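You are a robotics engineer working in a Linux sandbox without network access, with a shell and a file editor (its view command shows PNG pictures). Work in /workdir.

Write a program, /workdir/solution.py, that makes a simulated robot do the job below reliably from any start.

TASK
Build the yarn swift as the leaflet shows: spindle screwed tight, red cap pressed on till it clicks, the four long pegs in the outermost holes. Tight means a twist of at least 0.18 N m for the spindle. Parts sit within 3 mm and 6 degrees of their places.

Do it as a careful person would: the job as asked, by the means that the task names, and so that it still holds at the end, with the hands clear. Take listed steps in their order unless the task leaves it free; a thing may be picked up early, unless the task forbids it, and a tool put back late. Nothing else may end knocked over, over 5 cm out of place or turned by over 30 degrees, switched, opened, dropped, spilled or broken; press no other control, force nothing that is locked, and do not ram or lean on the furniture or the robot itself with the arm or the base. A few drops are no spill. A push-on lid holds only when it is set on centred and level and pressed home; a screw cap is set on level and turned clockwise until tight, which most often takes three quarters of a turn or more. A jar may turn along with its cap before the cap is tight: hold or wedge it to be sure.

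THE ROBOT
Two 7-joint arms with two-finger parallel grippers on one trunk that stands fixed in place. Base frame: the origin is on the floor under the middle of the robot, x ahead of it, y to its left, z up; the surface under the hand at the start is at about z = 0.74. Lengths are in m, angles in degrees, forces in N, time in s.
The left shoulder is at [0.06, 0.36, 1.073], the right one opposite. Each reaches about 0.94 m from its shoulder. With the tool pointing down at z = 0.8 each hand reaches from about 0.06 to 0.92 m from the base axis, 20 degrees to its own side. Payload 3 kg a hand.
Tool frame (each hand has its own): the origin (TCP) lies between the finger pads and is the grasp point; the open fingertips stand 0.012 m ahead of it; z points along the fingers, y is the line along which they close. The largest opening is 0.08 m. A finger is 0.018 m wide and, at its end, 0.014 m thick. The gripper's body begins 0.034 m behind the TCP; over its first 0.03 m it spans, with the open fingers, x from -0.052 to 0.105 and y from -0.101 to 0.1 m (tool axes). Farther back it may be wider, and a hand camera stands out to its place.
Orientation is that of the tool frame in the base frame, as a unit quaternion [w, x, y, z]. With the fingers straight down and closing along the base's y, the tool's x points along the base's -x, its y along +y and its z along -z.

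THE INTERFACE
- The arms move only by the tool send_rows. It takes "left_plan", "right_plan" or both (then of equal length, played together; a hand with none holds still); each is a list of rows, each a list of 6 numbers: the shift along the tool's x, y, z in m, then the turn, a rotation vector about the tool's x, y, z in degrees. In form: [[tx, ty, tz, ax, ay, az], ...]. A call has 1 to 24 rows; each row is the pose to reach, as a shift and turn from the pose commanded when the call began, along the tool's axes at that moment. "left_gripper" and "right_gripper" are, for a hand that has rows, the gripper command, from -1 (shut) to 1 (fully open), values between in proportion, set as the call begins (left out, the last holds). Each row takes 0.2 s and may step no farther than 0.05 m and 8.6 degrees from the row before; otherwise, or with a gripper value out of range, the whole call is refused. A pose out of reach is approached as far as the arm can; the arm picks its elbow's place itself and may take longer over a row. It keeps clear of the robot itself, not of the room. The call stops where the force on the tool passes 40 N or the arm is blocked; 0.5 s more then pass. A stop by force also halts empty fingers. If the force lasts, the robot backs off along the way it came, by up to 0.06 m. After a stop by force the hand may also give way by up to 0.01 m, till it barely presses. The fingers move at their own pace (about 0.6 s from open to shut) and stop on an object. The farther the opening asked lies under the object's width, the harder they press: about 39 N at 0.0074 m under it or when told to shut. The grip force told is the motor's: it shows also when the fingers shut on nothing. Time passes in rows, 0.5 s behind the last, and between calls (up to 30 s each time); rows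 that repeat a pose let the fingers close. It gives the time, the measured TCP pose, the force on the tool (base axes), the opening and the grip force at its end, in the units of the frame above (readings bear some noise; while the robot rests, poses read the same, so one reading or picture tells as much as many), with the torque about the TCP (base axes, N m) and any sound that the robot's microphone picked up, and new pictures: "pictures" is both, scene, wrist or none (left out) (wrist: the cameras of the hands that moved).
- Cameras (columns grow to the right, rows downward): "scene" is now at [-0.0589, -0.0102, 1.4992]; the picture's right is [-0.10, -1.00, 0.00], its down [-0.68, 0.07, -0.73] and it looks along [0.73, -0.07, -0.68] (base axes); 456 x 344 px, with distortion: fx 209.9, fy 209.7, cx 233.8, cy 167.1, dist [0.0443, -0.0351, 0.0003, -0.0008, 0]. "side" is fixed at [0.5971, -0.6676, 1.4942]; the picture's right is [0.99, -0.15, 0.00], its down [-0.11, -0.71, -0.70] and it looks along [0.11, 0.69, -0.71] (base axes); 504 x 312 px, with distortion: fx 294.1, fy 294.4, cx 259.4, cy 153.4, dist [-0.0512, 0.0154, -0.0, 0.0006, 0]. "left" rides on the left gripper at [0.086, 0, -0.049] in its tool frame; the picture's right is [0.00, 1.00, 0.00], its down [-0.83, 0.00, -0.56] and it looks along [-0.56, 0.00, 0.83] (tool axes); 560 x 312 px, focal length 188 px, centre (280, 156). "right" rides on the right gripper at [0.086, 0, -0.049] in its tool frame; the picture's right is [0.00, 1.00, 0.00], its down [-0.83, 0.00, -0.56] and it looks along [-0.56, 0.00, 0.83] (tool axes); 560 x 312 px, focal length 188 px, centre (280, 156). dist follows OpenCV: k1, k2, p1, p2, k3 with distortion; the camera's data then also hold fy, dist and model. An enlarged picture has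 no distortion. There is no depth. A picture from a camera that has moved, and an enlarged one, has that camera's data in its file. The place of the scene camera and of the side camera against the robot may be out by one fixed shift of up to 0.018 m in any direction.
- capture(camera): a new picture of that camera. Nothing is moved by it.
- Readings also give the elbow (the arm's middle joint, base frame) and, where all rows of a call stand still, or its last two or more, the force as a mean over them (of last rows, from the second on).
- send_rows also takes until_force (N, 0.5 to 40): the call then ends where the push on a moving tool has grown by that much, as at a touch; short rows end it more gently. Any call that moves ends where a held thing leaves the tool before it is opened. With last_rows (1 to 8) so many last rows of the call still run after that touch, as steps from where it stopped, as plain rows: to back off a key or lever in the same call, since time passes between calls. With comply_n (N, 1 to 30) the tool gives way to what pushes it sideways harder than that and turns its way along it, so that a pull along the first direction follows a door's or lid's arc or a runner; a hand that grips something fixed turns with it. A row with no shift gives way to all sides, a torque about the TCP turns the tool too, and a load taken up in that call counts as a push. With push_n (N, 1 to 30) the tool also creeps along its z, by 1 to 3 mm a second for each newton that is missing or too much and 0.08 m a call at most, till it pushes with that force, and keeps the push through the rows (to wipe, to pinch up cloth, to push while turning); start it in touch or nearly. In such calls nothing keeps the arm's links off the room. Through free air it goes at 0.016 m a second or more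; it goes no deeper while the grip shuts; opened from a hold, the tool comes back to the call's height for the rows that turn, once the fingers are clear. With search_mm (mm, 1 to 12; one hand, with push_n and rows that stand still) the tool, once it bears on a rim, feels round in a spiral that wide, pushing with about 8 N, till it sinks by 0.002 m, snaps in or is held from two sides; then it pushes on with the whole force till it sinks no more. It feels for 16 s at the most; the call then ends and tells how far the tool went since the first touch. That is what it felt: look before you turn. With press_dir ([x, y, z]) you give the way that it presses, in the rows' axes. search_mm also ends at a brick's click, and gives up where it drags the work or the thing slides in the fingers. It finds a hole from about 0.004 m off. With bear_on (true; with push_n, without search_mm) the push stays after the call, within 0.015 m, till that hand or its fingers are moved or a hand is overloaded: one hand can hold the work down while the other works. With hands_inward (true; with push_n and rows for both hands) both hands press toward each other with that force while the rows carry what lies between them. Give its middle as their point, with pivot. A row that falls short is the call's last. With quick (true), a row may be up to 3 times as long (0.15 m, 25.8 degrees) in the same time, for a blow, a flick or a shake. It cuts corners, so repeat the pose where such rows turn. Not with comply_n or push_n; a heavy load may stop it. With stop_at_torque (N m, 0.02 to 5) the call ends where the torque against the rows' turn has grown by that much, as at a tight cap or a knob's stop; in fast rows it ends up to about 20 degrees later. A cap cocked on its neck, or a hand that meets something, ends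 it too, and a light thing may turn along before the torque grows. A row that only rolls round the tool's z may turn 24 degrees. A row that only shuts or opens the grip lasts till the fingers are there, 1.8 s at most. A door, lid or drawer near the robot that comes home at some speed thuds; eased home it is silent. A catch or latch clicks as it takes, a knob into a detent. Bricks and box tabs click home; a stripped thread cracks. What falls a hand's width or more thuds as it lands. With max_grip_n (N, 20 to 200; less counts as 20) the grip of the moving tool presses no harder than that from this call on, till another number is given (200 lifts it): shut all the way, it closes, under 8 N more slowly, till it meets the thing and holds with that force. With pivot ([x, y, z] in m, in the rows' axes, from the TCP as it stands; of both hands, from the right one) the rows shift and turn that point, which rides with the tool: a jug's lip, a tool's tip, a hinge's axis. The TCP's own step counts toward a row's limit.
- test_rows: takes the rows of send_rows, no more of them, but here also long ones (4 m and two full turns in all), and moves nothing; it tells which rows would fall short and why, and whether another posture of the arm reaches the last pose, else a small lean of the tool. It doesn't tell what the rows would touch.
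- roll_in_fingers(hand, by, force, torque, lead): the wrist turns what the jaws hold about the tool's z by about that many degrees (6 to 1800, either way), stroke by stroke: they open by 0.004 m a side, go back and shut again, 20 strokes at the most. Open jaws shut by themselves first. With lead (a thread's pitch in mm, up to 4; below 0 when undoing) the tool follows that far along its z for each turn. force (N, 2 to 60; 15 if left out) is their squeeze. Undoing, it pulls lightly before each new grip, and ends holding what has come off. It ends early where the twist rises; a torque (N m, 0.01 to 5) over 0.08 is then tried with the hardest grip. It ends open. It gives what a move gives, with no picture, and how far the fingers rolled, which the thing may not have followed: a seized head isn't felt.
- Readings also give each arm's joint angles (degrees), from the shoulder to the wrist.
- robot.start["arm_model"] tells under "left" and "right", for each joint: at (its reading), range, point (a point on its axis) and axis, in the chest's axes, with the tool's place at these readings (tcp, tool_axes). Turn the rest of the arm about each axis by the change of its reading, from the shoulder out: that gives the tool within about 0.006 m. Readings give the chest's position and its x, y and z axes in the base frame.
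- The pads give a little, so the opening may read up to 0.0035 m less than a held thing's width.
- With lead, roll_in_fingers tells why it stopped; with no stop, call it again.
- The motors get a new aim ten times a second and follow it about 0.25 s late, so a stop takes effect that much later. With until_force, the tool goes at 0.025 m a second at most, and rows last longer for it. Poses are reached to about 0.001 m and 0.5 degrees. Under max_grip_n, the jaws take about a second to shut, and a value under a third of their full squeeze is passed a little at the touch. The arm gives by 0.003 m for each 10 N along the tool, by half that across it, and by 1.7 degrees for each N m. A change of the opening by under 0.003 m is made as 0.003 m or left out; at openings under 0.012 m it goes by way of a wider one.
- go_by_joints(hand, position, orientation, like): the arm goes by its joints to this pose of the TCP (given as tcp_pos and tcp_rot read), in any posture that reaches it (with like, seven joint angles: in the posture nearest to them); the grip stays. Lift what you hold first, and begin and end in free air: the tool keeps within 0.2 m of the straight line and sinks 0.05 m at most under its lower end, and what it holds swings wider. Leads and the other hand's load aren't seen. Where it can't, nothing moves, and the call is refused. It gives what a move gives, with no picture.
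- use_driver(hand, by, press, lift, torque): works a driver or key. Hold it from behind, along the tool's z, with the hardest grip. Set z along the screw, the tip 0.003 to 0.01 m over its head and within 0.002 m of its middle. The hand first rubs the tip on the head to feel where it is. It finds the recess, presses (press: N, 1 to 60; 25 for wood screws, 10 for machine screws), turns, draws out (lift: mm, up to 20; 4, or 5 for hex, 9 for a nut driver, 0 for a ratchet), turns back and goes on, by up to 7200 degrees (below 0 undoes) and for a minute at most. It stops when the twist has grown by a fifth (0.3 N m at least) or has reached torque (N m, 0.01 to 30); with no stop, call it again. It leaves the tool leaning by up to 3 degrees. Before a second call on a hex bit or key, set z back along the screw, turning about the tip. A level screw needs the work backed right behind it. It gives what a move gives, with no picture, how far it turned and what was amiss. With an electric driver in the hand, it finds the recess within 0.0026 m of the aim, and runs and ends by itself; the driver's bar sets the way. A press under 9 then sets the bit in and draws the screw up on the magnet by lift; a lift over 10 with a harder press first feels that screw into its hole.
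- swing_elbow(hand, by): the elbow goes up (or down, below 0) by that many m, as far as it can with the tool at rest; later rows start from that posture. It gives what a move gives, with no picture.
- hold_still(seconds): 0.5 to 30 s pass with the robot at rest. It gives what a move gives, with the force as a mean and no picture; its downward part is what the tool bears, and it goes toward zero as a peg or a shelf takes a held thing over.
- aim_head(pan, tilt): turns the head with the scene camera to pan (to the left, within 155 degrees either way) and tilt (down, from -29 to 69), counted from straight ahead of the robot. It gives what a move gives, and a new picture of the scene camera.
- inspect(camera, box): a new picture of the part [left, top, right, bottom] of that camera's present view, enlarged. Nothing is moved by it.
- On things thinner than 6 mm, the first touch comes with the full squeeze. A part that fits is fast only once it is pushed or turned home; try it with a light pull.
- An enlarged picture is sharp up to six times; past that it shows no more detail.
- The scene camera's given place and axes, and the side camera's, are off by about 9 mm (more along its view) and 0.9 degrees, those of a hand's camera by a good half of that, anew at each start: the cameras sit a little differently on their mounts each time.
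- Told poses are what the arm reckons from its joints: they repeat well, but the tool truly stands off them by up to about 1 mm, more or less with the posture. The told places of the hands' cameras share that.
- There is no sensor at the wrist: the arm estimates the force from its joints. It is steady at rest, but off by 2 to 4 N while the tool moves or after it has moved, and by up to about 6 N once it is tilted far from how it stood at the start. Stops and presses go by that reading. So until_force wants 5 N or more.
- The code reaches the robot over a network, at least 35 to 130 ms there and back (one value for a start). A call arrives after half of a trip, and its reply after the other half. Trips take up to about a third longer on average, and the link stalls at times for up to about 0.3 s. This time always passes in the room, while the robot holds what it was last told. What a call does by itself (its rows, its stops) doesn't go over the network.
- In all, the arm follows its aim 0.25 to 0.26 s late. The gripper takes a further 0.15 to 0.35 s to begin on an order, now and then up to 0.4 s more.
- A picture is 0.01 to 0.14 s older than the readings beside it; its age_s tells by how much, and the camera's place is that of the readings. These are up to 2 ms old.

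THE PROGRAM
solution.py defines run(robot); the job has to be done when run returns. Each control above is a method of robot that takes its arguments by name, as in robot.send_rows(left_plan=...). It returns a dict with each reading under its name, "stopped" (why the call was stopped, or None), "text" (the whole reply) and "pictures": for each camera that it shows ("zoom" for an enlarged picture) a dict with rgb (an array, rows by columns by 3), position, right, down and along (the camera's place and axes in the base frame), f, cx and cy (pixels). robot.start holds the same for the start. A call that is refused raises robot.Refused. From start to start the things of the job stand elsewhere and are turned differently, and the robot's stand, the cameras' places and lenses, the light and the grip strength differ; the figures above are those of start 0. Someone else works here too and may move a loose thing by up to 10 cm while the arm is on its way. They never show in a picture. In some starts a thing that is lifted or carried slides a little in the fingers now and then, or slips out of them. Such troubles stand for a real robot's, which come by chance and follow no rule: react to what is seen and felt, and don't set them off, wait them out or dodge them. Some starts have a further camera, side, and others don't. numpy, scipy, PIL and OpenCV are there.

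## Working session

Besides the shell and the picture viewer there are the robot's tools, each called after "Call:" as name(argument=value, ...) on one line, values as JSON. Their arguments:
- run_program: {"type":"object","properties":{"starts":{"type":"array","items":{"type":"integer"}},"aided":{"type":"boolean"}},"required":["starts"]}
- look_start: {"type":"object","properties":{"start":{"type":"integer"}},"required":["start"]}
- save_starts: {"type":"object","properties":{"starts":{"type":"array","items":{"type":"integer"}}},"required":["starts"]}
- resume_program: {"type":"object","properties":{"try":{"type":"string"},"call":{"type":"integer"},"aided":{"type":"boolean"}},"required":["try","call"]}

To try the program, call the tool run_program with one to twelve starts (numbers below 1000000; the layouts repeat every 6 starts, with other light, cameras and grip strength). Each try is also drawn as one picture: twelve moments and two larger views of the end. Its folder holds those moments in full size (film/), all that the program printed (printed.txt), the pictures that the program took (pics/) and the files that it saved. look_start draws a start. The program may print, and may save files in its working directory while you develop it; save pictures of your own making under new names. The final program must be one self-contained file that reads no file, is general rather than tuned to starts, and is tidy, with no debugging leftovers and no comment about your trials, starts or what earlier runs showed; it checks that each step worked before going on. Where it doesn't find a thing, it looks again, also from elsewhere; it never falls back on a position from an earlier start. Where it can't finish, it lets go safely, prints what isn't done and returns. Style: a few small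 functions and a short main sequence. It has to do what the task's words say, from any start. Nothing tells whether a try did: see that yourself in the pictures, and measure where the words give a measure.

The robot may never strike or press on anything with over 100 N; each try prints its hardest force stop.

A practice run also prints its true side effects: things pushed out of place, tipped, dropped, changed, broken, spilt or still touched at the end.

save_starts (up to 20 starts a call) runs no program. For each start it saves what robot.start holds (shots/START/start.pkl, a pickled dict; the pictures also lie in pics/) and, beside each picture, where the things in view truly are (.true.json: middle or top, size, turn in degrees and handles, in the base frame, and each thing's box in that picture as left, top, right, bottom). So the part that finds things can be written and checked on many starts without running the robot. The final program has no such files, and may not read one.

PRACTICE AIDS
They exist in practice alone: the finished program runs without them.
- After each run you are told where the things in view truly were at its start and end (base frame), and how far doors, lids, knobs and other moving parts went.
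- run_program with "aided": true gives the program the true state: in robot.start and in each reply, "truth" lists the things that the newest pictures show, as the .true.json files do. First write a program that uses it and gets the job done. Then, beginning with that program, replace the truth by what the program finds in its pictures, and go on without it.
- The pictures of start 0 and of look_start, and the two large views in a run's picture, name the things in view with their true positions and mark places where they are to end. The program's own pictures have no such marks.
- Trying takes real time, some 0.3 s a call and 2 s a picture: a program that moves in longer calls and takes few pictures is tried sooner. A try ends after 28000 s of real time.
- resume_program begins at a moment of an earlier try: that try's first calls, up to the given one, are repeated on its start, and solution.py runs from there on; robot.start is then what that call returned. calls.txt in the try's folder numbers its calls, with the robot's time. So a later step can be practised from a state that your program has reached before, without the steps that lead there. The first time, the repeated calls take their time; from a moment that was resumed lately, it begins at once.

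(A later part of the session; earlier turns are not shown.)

View /workdir/runs/095_start74/film.png

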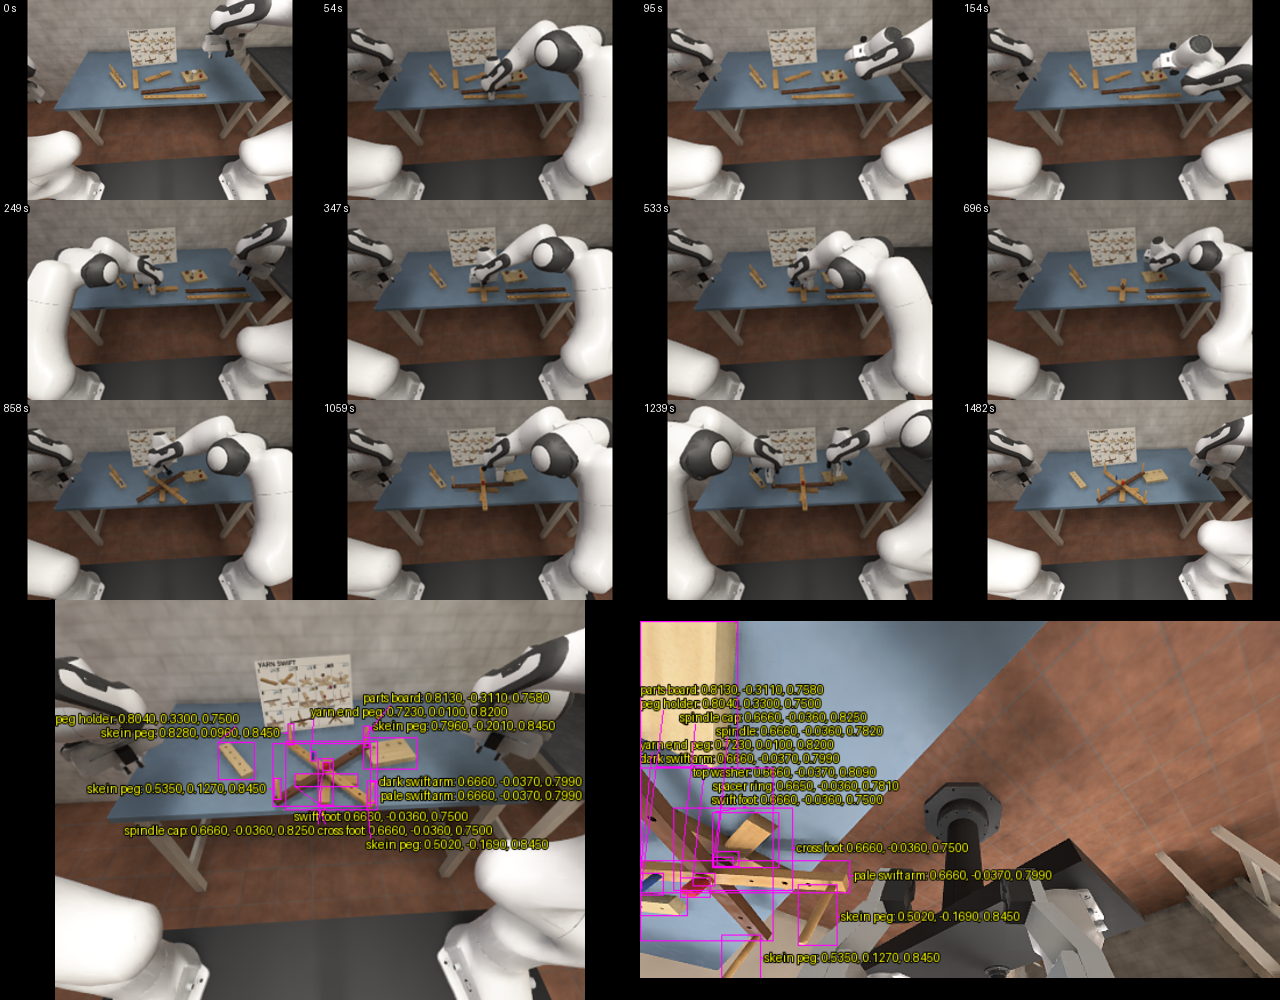

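Call:
run_program(starts=[76,77,78,79,80,81])

```text
start 76: the program ran to its end; ended at 1417 s after 825 calls; force stops 0; side effects: none; picture: runs/096_start76/film.png
truly, at the start (base frame, m): swift foot middle [0.823, -0.053, 0.75], turned -99.0 degrees; cross foot middle [0.89, 0.205, 0.75], turned 1.0 degrees; spacer ring middle [0.846, -0.272, 0.777], turned -96.0 degrees; bearing washer middle [0.84, -0.336, 0.774], turned -96.0 degrees; top washer middle [0.834, -0.391, 0.774], turned -96.0 degrees; dark swift arm middle [0.68, -0.06, 0.748], turned -90.0 degrees; pale swift arm middle [0.622, -0.028, 0.748], turned -93.0 degrees; skein peg middle [0.66, 0.312, 0.798], turned -91.0 degrees; skein peg middle [0.705, 0.311, 0.798], turned -91.0 degrees; skein peg middle [0.75, 0.31, 0.798], turned -91.0 degrees; skein peg middle [0.795, 0.309, 0.798], turned -91.0 degrees; yarn end peg middle [0.615, 0.312, 0.773], turned -91.0 degrees; spindle middle [0.775, -0.279, 0.786], turned -96.0 degrees; spindle cap middle [0.767, -0.359, 0.776], turned -96.0 degrees; peg holder middle [0.705, 0.311, 0.75], turned -91.0 degrees
truly, at the end (base frame, m): swift foot middle [0.677, -0.024, 0.75], turned -100.0 degrees; cross foot middle [0.677, -0.024, 0.75], turned -10.0 degrees; spacer ring middle [0.677, -0.024, 0.781], turned -104.0 degrees; bearing washer middle [0.677, -0.024, 0.788], turned 110.0 degrees; top washer middle [0.677, -0.024, 0.809], turned -94.0 degrees; dark swift arm middle [0.677, -0.024, 0.799], turned -55.0 degrees; pale swift arm middle [0.677, -0.024, 0.799], turned 36.0 degrees; skein peg middle [0.555, 0.147, 0.845], turned 40.0 degrees; skein peg middle [0.507, -0.147, 0.845], turned 137.0 degrees;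 skein peg middle [0.798, -0.194, 0.845], turned -134.0 degrees; skein peg middle [0.847, 0.099, 0.845], turned -44.0 degrees; yarn end peg middle [0.737, 0.02, 0.82], turned -47.0 degrees; spindle middle [0.677, -0.024, 0.782], turned -113.0 degrees; spindle cap middle [0.677, -0.024, 0.825], turned -101.0 degrees; peg holder middle [0.705, 0.311, 0.75], turned -91.0 degrees; parts board middle [0.806, -0.323, 0.758], turned -96.0 degrees
The swift is built.

start 77: the program ran to its end; ended at 1471 s after 912 calls; force stops 0; side effects: none; picture: runs/096_start77/film.png
truly, at the start (base frame, m): swift foot middle [0.769, -0.048, 0.75], turned -91.0 degrees; cross foot middle [0.85, 0.182, 0.75], turned 1.0 degrees; spacer ring middle [0.822, -0.296, 0.777], turned -60.0 degrees; bearing washer middle [0.855, -0.352, 0.774], turned -60.0 degrees; top washer middle [0.883, -0.399, 0.774], turned -60.0 degrees; dark swift arm middle [0.664, -0.003, 0.748], turned -89.0 degrees; pale swift arm middle [0.601, -0.059, 0.748], turned -88.0 degrees; skein peg middle [0.766, 0.336, 0.798], turned -102.0 degrees; skein peg middle [0.81, 0.326, 0.798], turned -102.0 degrees; skein peg middle [0.854, 0.317, 0.798], turned -102.0 degrees; skein peg middle [0.898, 0.307, 0.798], turned -102.0 degrees; yarn end peg middle [0.722, 0.345, 0.773], turned -102.0 degrees; spindle middle [0.769, -0.344, 0.786], turned -60.0 degrees; spindle cap middle [0.809, -0.413, 0.776], turned -60.0 degrees
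truly, at the end (base frame, m): swift foot middle [0.683, -0.028, 0.75], turned -106.0 degrees; cross foot middle [0.683, -0.028, 0.75], turned -16.0 degrees; spacer ring middle [0.683, -0.028, 0.781], turned -52.0 degrees; bearing washer middle [0.683, -0.028, 0.788], turned 16.0 degrees; top washer middle [0.683, -0.028, 0.809], turned 118.0 degrees; dark swift arm middle [0.683, -0.028, 0.799], turned 117.0 degrees; pale swift arm middle [0.683, -0.028, 0.799], turned 28.0 degrees; skein peg middle [0.778, -0.215, 0.845], turned -165.0 degrees; skein peg middle [0.496, -0.125, 0.845], turned 109.0 degrees; skein peg middle [0.588, 0.159, 0.845], turned 19.0 degrees; skein peg middle [0.869, 0.069, 0.845], turned -74.0 degrees; yarn end peg middle [0.749, 0.006, 0.82], turned -75.0 degrees; spindle middle [0.683, -0.028, 0.782], turned -84.0 degrees; spindle cap middle [0.683, -0.028, 0.825], turned -60.0 degrees; parts board middle [0.819, -0.361, 0.758], turned -60.0 degrees; peg holder middle [0.81, 0.326, 0.75], turned -102.0 degrees
pale arm: the pale arm does not go down
yarn end peg: the skein peg 2 is not seen where it should be
The swift is built.

start 78: the program ran to its end; ended at 1426 s after 880 calls; force stops 0; side effects: none; picture: runs/096_start78/film.png
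truly, at the start (base frame, m): swift foot middle [0.806, -0.067, 0.75], turned -117.0 degrees; cross foot middle [0.804, 0.177, 0.75], turned 2.0 degrees; spacer ring middle [0.867, -0.288, 0.777], turned -92.0 degrees; bearing washer middle [0.865, -0.353, 0.774], turned -92.0 degrees; top washer middle [0.864, -0.408, 0.774], turned -92.0 degrees; dark swift arm middle [0.678, -0.097, 0.748], turned -90.0 degrees; pale swift arm middle [0.594, -0.103, 0.748], turned -88.0 degrees; skein peg middle [0.757, 0.283, 0.798], turned -87.0 degrees; skein peg middle [0.802, 0.285, 0.798], turned -87.0 degrees; skein peg middle [0.847, 0.287, 0.798], turned -87.0 degrees; skein peg middle [0.892, 0.289, 0.798], turned -87.0 degrees; yarn end peg middle [0.712, 0.281, 0.773], turned -87.0 degrees; spindle middle [0.796, -0.301, 0.786], turned -92.0 degrees; spindle cap middle [0.794, -0.381, 0.776], turned -92.0 degrees; peg holder middle [0.802, 0.285, 0.75], turned -87.0 degrees; parts board middle [0.83, -0.342, 0.758], turned -92.0 degrees
truly, at the end (base frame, m): swift foot middle [0.69, -0.02, 0.75], turned -105.0 degrees; cross foot middle [0.691, -0.02, 0.75], turned -15.0 degrees; spacer ring middle [0.69, -0.02, 0.781], turned -80.0 degrees; bearing washer middle [0.69, -0.02, 0.788], turned -5.0 degrees; top washer middle [0.69, -0.02, 0.809], turned 87.0 degrees; dark swift arm middle [0.69, -0.02, 0.799], turned 119.0 degrees; pale swift arm middle [0.69, -0.02, 0.799], turned -150.0 degrees; skein peg middle [0.793, -0.203, 0.845], turned -140.0 degrees; skein peg middle [0.508, -0.125, 0.845], turned 125.0 degrees; skein peg middle [0.588, 0.162, 0.845], turned 40.0 degrees; skein peg middle [0.872, 0.086, 0.845], turned -50.0 degrees; yarn end peg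 middle [0.754, 0.017, 0.82], turned -72.0 degrees; spindle middle [0.69, -0.02, 0.782], turned -110.0 degrees; spindle cap middle [0.69, -0.02, 0.825], turned -90.0 degrees; parts board middle [0.83, -0.342, 0.758], turned -92.0 degrees; peg holder middle [0.802, 0.285, 0.75], turned -87.0 degrees
clear the dark arm away: the dark arm slipped out of the fingers
The swift is built.

start 79: the program ran to its end; ended at 1313 s after 818 calls; force stops 0; side effects: none; picture: runs/096_start79/film.png
truly, at the start (base frame, m): swift foot middle [0.769, -0.037, 0.75], turned -95.0 degrees; cross foot middle [0.809, 0.166, 0.75], turned -3.0 degrees; spacer ring middle [0.865, -0.287, 0.777], turned -89.0 degrees; bearing washer middle [0.866, -0.352, 0.774], turned -89.0 degrees; top washer middle [0.867, -0.407, 0.774], turned -89.0 degrees; dark swift arm middle [0.681, -0.121, 0.748], turned -96.0 degrees; pale swift arm middle [0.571, -0.049, 0.748], turned -89.0 degrees; skein peg middle [0.721, 0.277, 0.798], turned -61.0 degrees; skein peg middle [0.76, 0.299, 0.798], turned -61.0 degrees; skein peg middle [0.8, 0.321, 0.798], turned -61.0 degrees; skein peg middle [0.839, 0.343, 0.798], turned -61.0 degrees; yarn end peg middle [0.682, 0.255, 0.773], turned -61.0 degrees; spindle middle [0.795, -0.303, 0.786], turned -89.0 degrees; spindle cap middle [0.797, -0.383, 0.776], turned -89.0 degrees; peg holder middle [0.76, 0.299, 0.75], turned -61.0 degrees; parts board middle [0.831, -0.342, 0.758], turned -89.0 degrees
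truly, at the end (base frame, m): swift foot middle [0.687, -0.025, 0.75], turned -109.0 degrees; cross foot middle [0.687, -0.024, 0.75], turned -19.0 degrees; spacer ring middle [0.687, -0.024, 0.781], turned -81.0 degrees; bearing washer middle [0.686, -0.024, 0.788], turned 4.0 degrees; top washer middle [0.687, -0.025, 0.809], turned 93.0 degrees; dark swift arm middle [0.687, -0.025, 0.799], turned 115.0 degrees; pale swift arm middle [0.687, -0.025, 0.799], turned -154.0 degrees; skein peg middle [0.775, -0.215, 0.845], turned -122.0 degrees; skein peg middle [0.497, -0.115, 0.845], turned 148.0 degrees; skein peg middle [0.599, 0.165, 0.845], turned 58.0 degrees; skein peg middle [0.876, 0.066, 0.845], turned -32.0 degrees; yarn end peg middle [0.753, 0.007, 0.82], turned -10.0 degrees; spindle middle [0.687, -0.025, 0.782], turned -114.0 degrees; spindle cap middle [0.687, -0.025, 0.825], turned -88.0 degrees; peg holder middle [0.76, 0.299, 0.75], turned -61.0 degrees; parts board middle [0.831, -0.342, 0.758], turned -89.0 degrees
The swift is built.

start 80: the program ran to its end; ended at 1350 s after 832 calls; force stops 0; side effects: none; picture: runs/096_start80/film.png
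truly, at the start (base frame, m): swift foot middle [0.833, -0.005, 0.75], turned -64.0 degrees; cross foot middle [0.805, 0.184, 0.75], turned 7.0 degrees; spacer ring middle [0.837, -0.251, 0.777], turned -79.0 degrees; bearing washer middle [0.849, -0.314, 0.774], turned -79.0 degrees; top washer middle [0.86, -0.368, 0.774], turned -79.0 degrees; dark swift arm middle [0.666, -0.098, 0.748], turned -86.0 degrees; pale swift arm middle [0.592, -0.12, 0.748], turned -92.0 degrees; skein peg middle [0.767, 0.305, 0.798], turned -56.0 degrees; skein peg middle [0.804, 0.33, 0.798], turned -56.0 degrees; skein peg middle [0.842, 0.355, 0.798], turned -56.0 degrees; skein peg middle [0.879, 0.38, 0.798], turned -56.0 degrees; yarn end peg middle [0.729, 0.28, 0.773], turned -56.0 degrees; spindle middle [0.771, -0.278, 0.786], turned -79.0 degrees; spindle cap middle [0.786, -0.357, 0.776], turned -79.0 degrees; parts board middle [0.813, -0.311, 0.758], turned -79.0 degrees; peg holder middle [0.804, 0.33, 0.75], turned -56.0 degrees
truly, at the end (base frame, m): swift foot middle [0.666, -0.038, 0.75], turned -98.0 degrees; cross foot middle [0.666, -0.038, 0.75], turned -8.0 degrees; spacer ring middle [0.666, -0.038, 0.781], turned -70.0 degrees; bearing washer middle [0.666, -0.038, 0.788], turned 27.0 degrees; top washer middle [0.666, -0.038, 0.809], turned 101.0 degrees; dark swift arm middle [0.666, -0.038, 0.799], turned 126.0 degrees; pale swift arm middle [0.666, -0.038, 0.799], turned -143.0 degrees; skein peg middle [0.79, -0.208, 0.845], turned -111.0 degrees; skein peg middle [0.496, -0.164, 0.845], turned 159.0 degrees; skein peg middle [0.542, 0.131, 0.845], turned 69.0 degrees; skein peg middle [0.834, 0.087, 0.845], turned -20.0 degrees; yarn end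 peg middle [0.726, 0.007, 0.82], turned -18.0 degrees; spindle middle [0.666, -0.038, 0.782], turned -84.0 degrees; spindle cap middle [0.666, -0.038, 0.825], turned -74.0 degrees; peg holder middle [0.804, 0.33, 0.75], turned -57.0 degrees; parts board middle [0.813, -0.311, 0.758], turned -79.0 degrees
The swift is built.

start 81: the program ran to its end; ended at 1417 s after 879 calls; force stops 0; side effects: none; picture: runs/096_start81/film.png
truly, at the start (base frame, m): swift foot middle [0.815, 0.003, 0.75], turned -55.0 degrees; cross foot middle [0.802, 0.193, 0.75], turned 9.0 degrees; spacer ring middle [0.862, -0.242, 0.777], turned -100.0 degrees; bearing washer middle [0.851, -0.306, 0.774], turned -100.0 degrees; top washer middle [0.841, -0.36, 0.774], turned -100.0 degrees; dark swift arm middle [0.681, -0.11, 0.748], turned -89.0 degrees; pale swift arm middle [0.621, -0.006, 0.748], turned -90.0 degrees; skein peg middle [0.642, 0.313, 0.798], turned -100.0 degrees; skein peg middle [0.686, 0.305, 0.798], turned -100.0 degrees; skein peg middle [0.73, 0.297, 0.798], turned -100.0 degrees; skein peg middle [0.775, 0.289, 0.798], turned -100.0 degrees; yarn end peg middle [0.597, 0.321, 0.773], turned -100.0 degrees; spindle middle [0.79, -0.245, 0.786], turned -100.0 degrees; spindle cap middle [0.777, -0.324, 0.776], turned -100.0 degrees; peg holder middle [0.686, 0.305, 0.75], turned -100.0 degrees; parts board middle [0.818, -0.291, 0.758], turned -100.0 degrees
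truly, at the end (base frame, m): swift foot middle [0.68, 0.013, 0.75], turned -97.0 degrees; cross foot middle [0.68, 0.012, 0.75], turned -7.0 degrees; spacer ring middle [0.68, 0.013, 0.781], turned -92.0 degrees; bearing washer middle [0.68, 0.013, 0.788], turned -14.0 degrees; top washer middle [0.68, 0.013, 0.809], turned 78.0 degrees; dark swift arm middle [0.68, 0.013, 0.799], turned 128.0 degrees; pale swift arm middle [0.68, 0.013, 0.799], turned -142.0 degrees; skein peg middle [0.807, -0.155, 0.845], turned -151.0 degrees; skein peg middle [0.514, -0.116, 0.845], turned 119.0 degrees; skein peg middle [0.552, 0.179, 0.845], turned 29.0 degrees; skein peg middle [0.845, 0.142, 0.845], turned -59.0 degrees; yarn end peg middle [0.738, 0.059, 0.82], turned -64.0 degrees; spindle middle [0.68, 0.013, 0.782], turned -110.0 degrees; spindle cap middle [0.68, 0.013, 0.825], turned -99.0 degrees; peg holder middle [0.686, 0.305, 0.75], turned -100.0 degrees; parts board middle [0.818, -0.291, 0.758], turned -100.0 degrees
swift foot: the swift foot cannot be reached: the hand meets something
The swift is built.
```

```bash
cd /workdir; md5sum solution.py cand_v4.py runs/096_start81/solution.py runs/095_start70/solution.py; grep -nE "DEBUG|DBG|open\(|pickle|truth|checkpoint|imwrite" solution.py; grep -n "#" solution.py | grep -v -- "-----"; grep -n "print(" solution.py
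python - <<'EOF'
import numpy as np
# start: hub, foot yaw, cross yaw, dark yaw, pale yaw, four long pegs, short peg (from the run replies)
D={70:((.682,-.02),-100,-10,125,-145,[(.801,-.193),(.509,-.141),(.564,.152),(.854,.1)],(.743,.022)),
71:((.689,-.022),-103,-12,123,-146,[(.803,-.198),(.513,-.138),(.574,.153),(.863,.094)],(.751,.019)),
72:((.685,-.023),-92,-2,133,-137,[(.827,-.177),(.531,-.168),(.543,.13),(.837,.121)],(.739,.028)),
73:((.687,-.023),-102,-12,-57,34,[(.572,.153),(.512,-.139),(.801,-.197),(.86,.094)],(.748,.018)),
74:((.666,-.037),-97,-7,129,-141,[(.796,-.201),(.502,-.169),(.535,.127),(.828,.096)],(.723,.01)),
75:((.682,.009),-97,-7,126,-143,[(.806,-.16),(.513,-.116),(.559,.178),(.85,.135)],(.741,.054)),
76:((.677,-.024),-100,-10,-55,36,[(.555,.147),(.507,-.147),(.798,-.194),(.847,.099)],(.737,.02)),
77:((.683,-.028),-106,-16,117,28,[(.778,-.215),(.496,-.125),(.588,.159),(.869,.069)],(.749,.006)),
78:((.69,-.02),-105,-15,119,-150,[(.793,-.203),(.508,-.125),(.588,.162),(.872,.086)],(.754,.017)),
79:((.687,-.025),-109,-19,115,-154,[(.775,-.215),(.497,-.115),(.599,.165),(.876,.066)],(.753,.007)),
80:((.666,-.038),-98,-8,126,-143,[(.79,-.208),(.496,-.164),(.542,.131),(.834,.087)],(.726,.007)),
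81:((.68,.013),-97,-7,128,-142,[(.807,-.155),(.514,-.116),(.552,.179),(.845,.142)],(.738,.059))}
w=lambda a:(a+90)%180-90
for s,(h,f,c,d,p,P,b) in D.items():
    print(s,'peg radius error mm',np.round(np.hypot(*(np.array(P)-h).T)*1000-210,1),'short',round(float(np.hypot(*np.subtract(b,h)))*1000-75,1),'deg',w(c-f-90),w(p-d-90),w(d-f-45))
EOF
```

```text
9be4ba1d5ce739f8ad118292f20d0303  solution.py
9be4ba1d5ce739f8ad118292f20d0303  cand_v4.py
9be4ba1d5ce739f8ad118292f20d0303  runs/096_start81/solution.py
9be4ba1d5ce739f8ad118292f20d0303  runs/095_start70/solution.py
102:# An outline is a function of the eye's place. It gives points on the edges
103:# that can be seen from there, each with its edge's direction, in mm.
340:# Each colour's log(red / green), log(green / blue) and log brightness, less those of the table.
951:        if thing in self.pegs:  # on the holder, which has its colour, a peg shows as no patch
1406:# The cross foot's way into the lap, as shifts (mm) and tilts about its middle (degrees): each notch
1407:# takes hold of the other foot with one wall first and draws it into line.
1499:    # Pads that slide round the collar slide down it too, in the ratio of the twisting force to the push.
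1737:            print(f"{name}: {trouble}")
1756:    print("Not done: " + ", ".join(step[0] for step in steps) if steps else "The swift is built.")
70 peg radius error mm [-0.   1.1 -1.4 -0.3] short -0.9 deg 0 0 0
71 peg radius error mm [-0.3  0.8 -0.6 -0.9] short -0.7 deg 1 1 1
72 peg radius error mm [-0.5  1.5 -1.3 -0.6] short -0.7 deg 0 0 0
73 peg radius error mm [ 0.2 -0.  -2.  -1.2] short -1.5 deg 0 1 0
74 peg radius error mm [-0.7  0.5 -0.1 -0.4] short -1.1 deg 0 0 1
75 peg radius error mm [-0.4  0.2 -1.  -0. ] short -0.8 deg 0 1 -2
76 peg radius error mm [ 0.1 -0.2 -1.3 -0.2] short -0.6 deg 0 1 0
77 peg radius error mm [-0.3  0.7 -0.3 -0.2] short -0.8 deg 0 1 -2
78 peg radius error mm [-0.   0.1 -1.4  0.6] short -1.1 deg 0 1 -1
79 peg radius error mm [-0.6  0.2 -0.6 -0.2] short -1.7 deg 0 1 -1
80 peg radius error mm [ 0.4  1.6 -0.4 -0.6] short -0.0 deg 0 1 -1
81 peg radius error mm [ 0.6  0.2 -0.4 -0.6] short -1.0 deg 0 0 0
```

View /workdir/runs/096_start81/film.png

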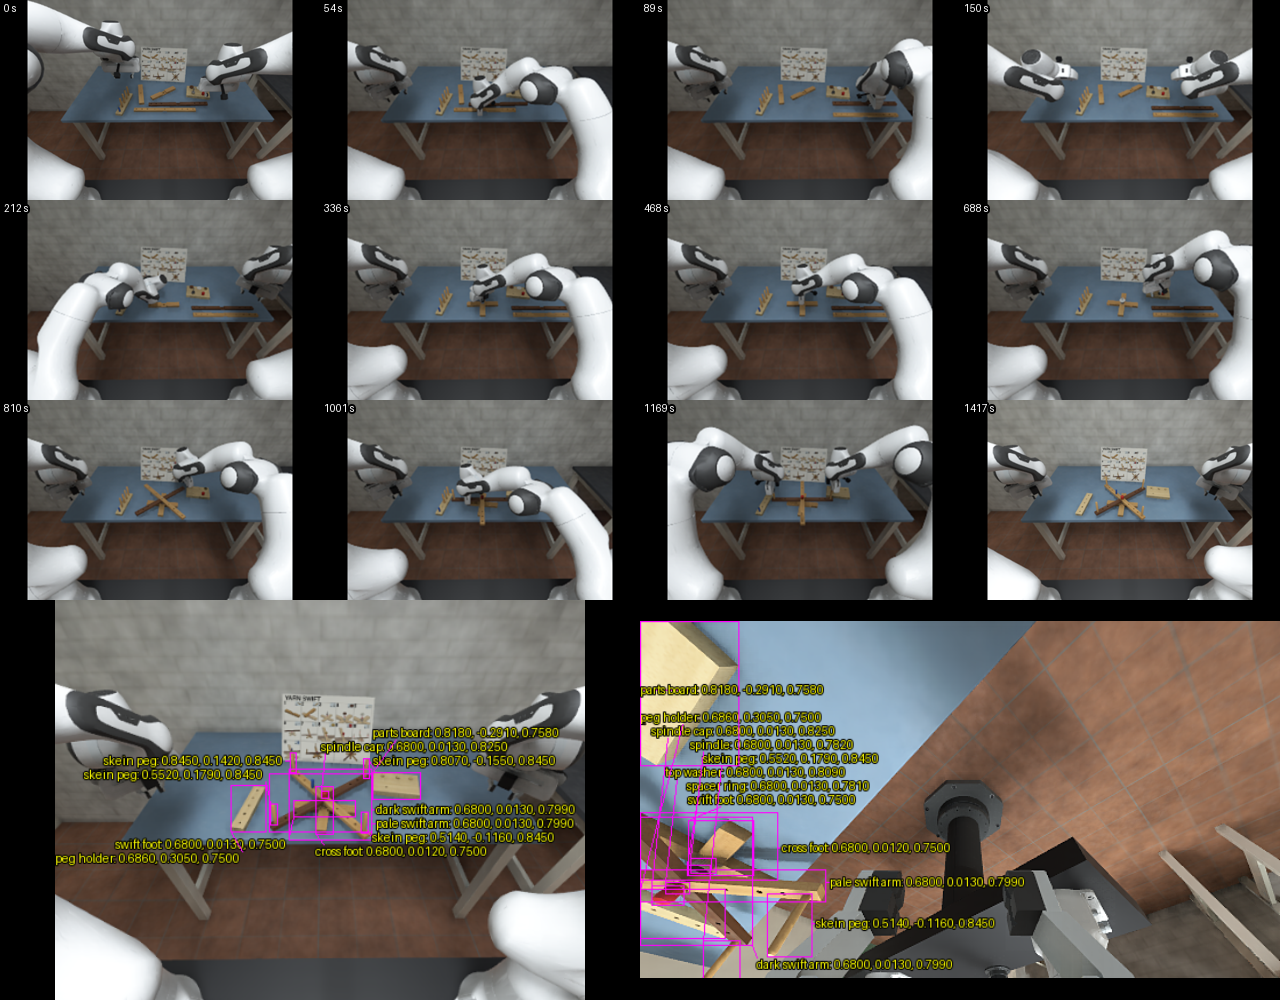

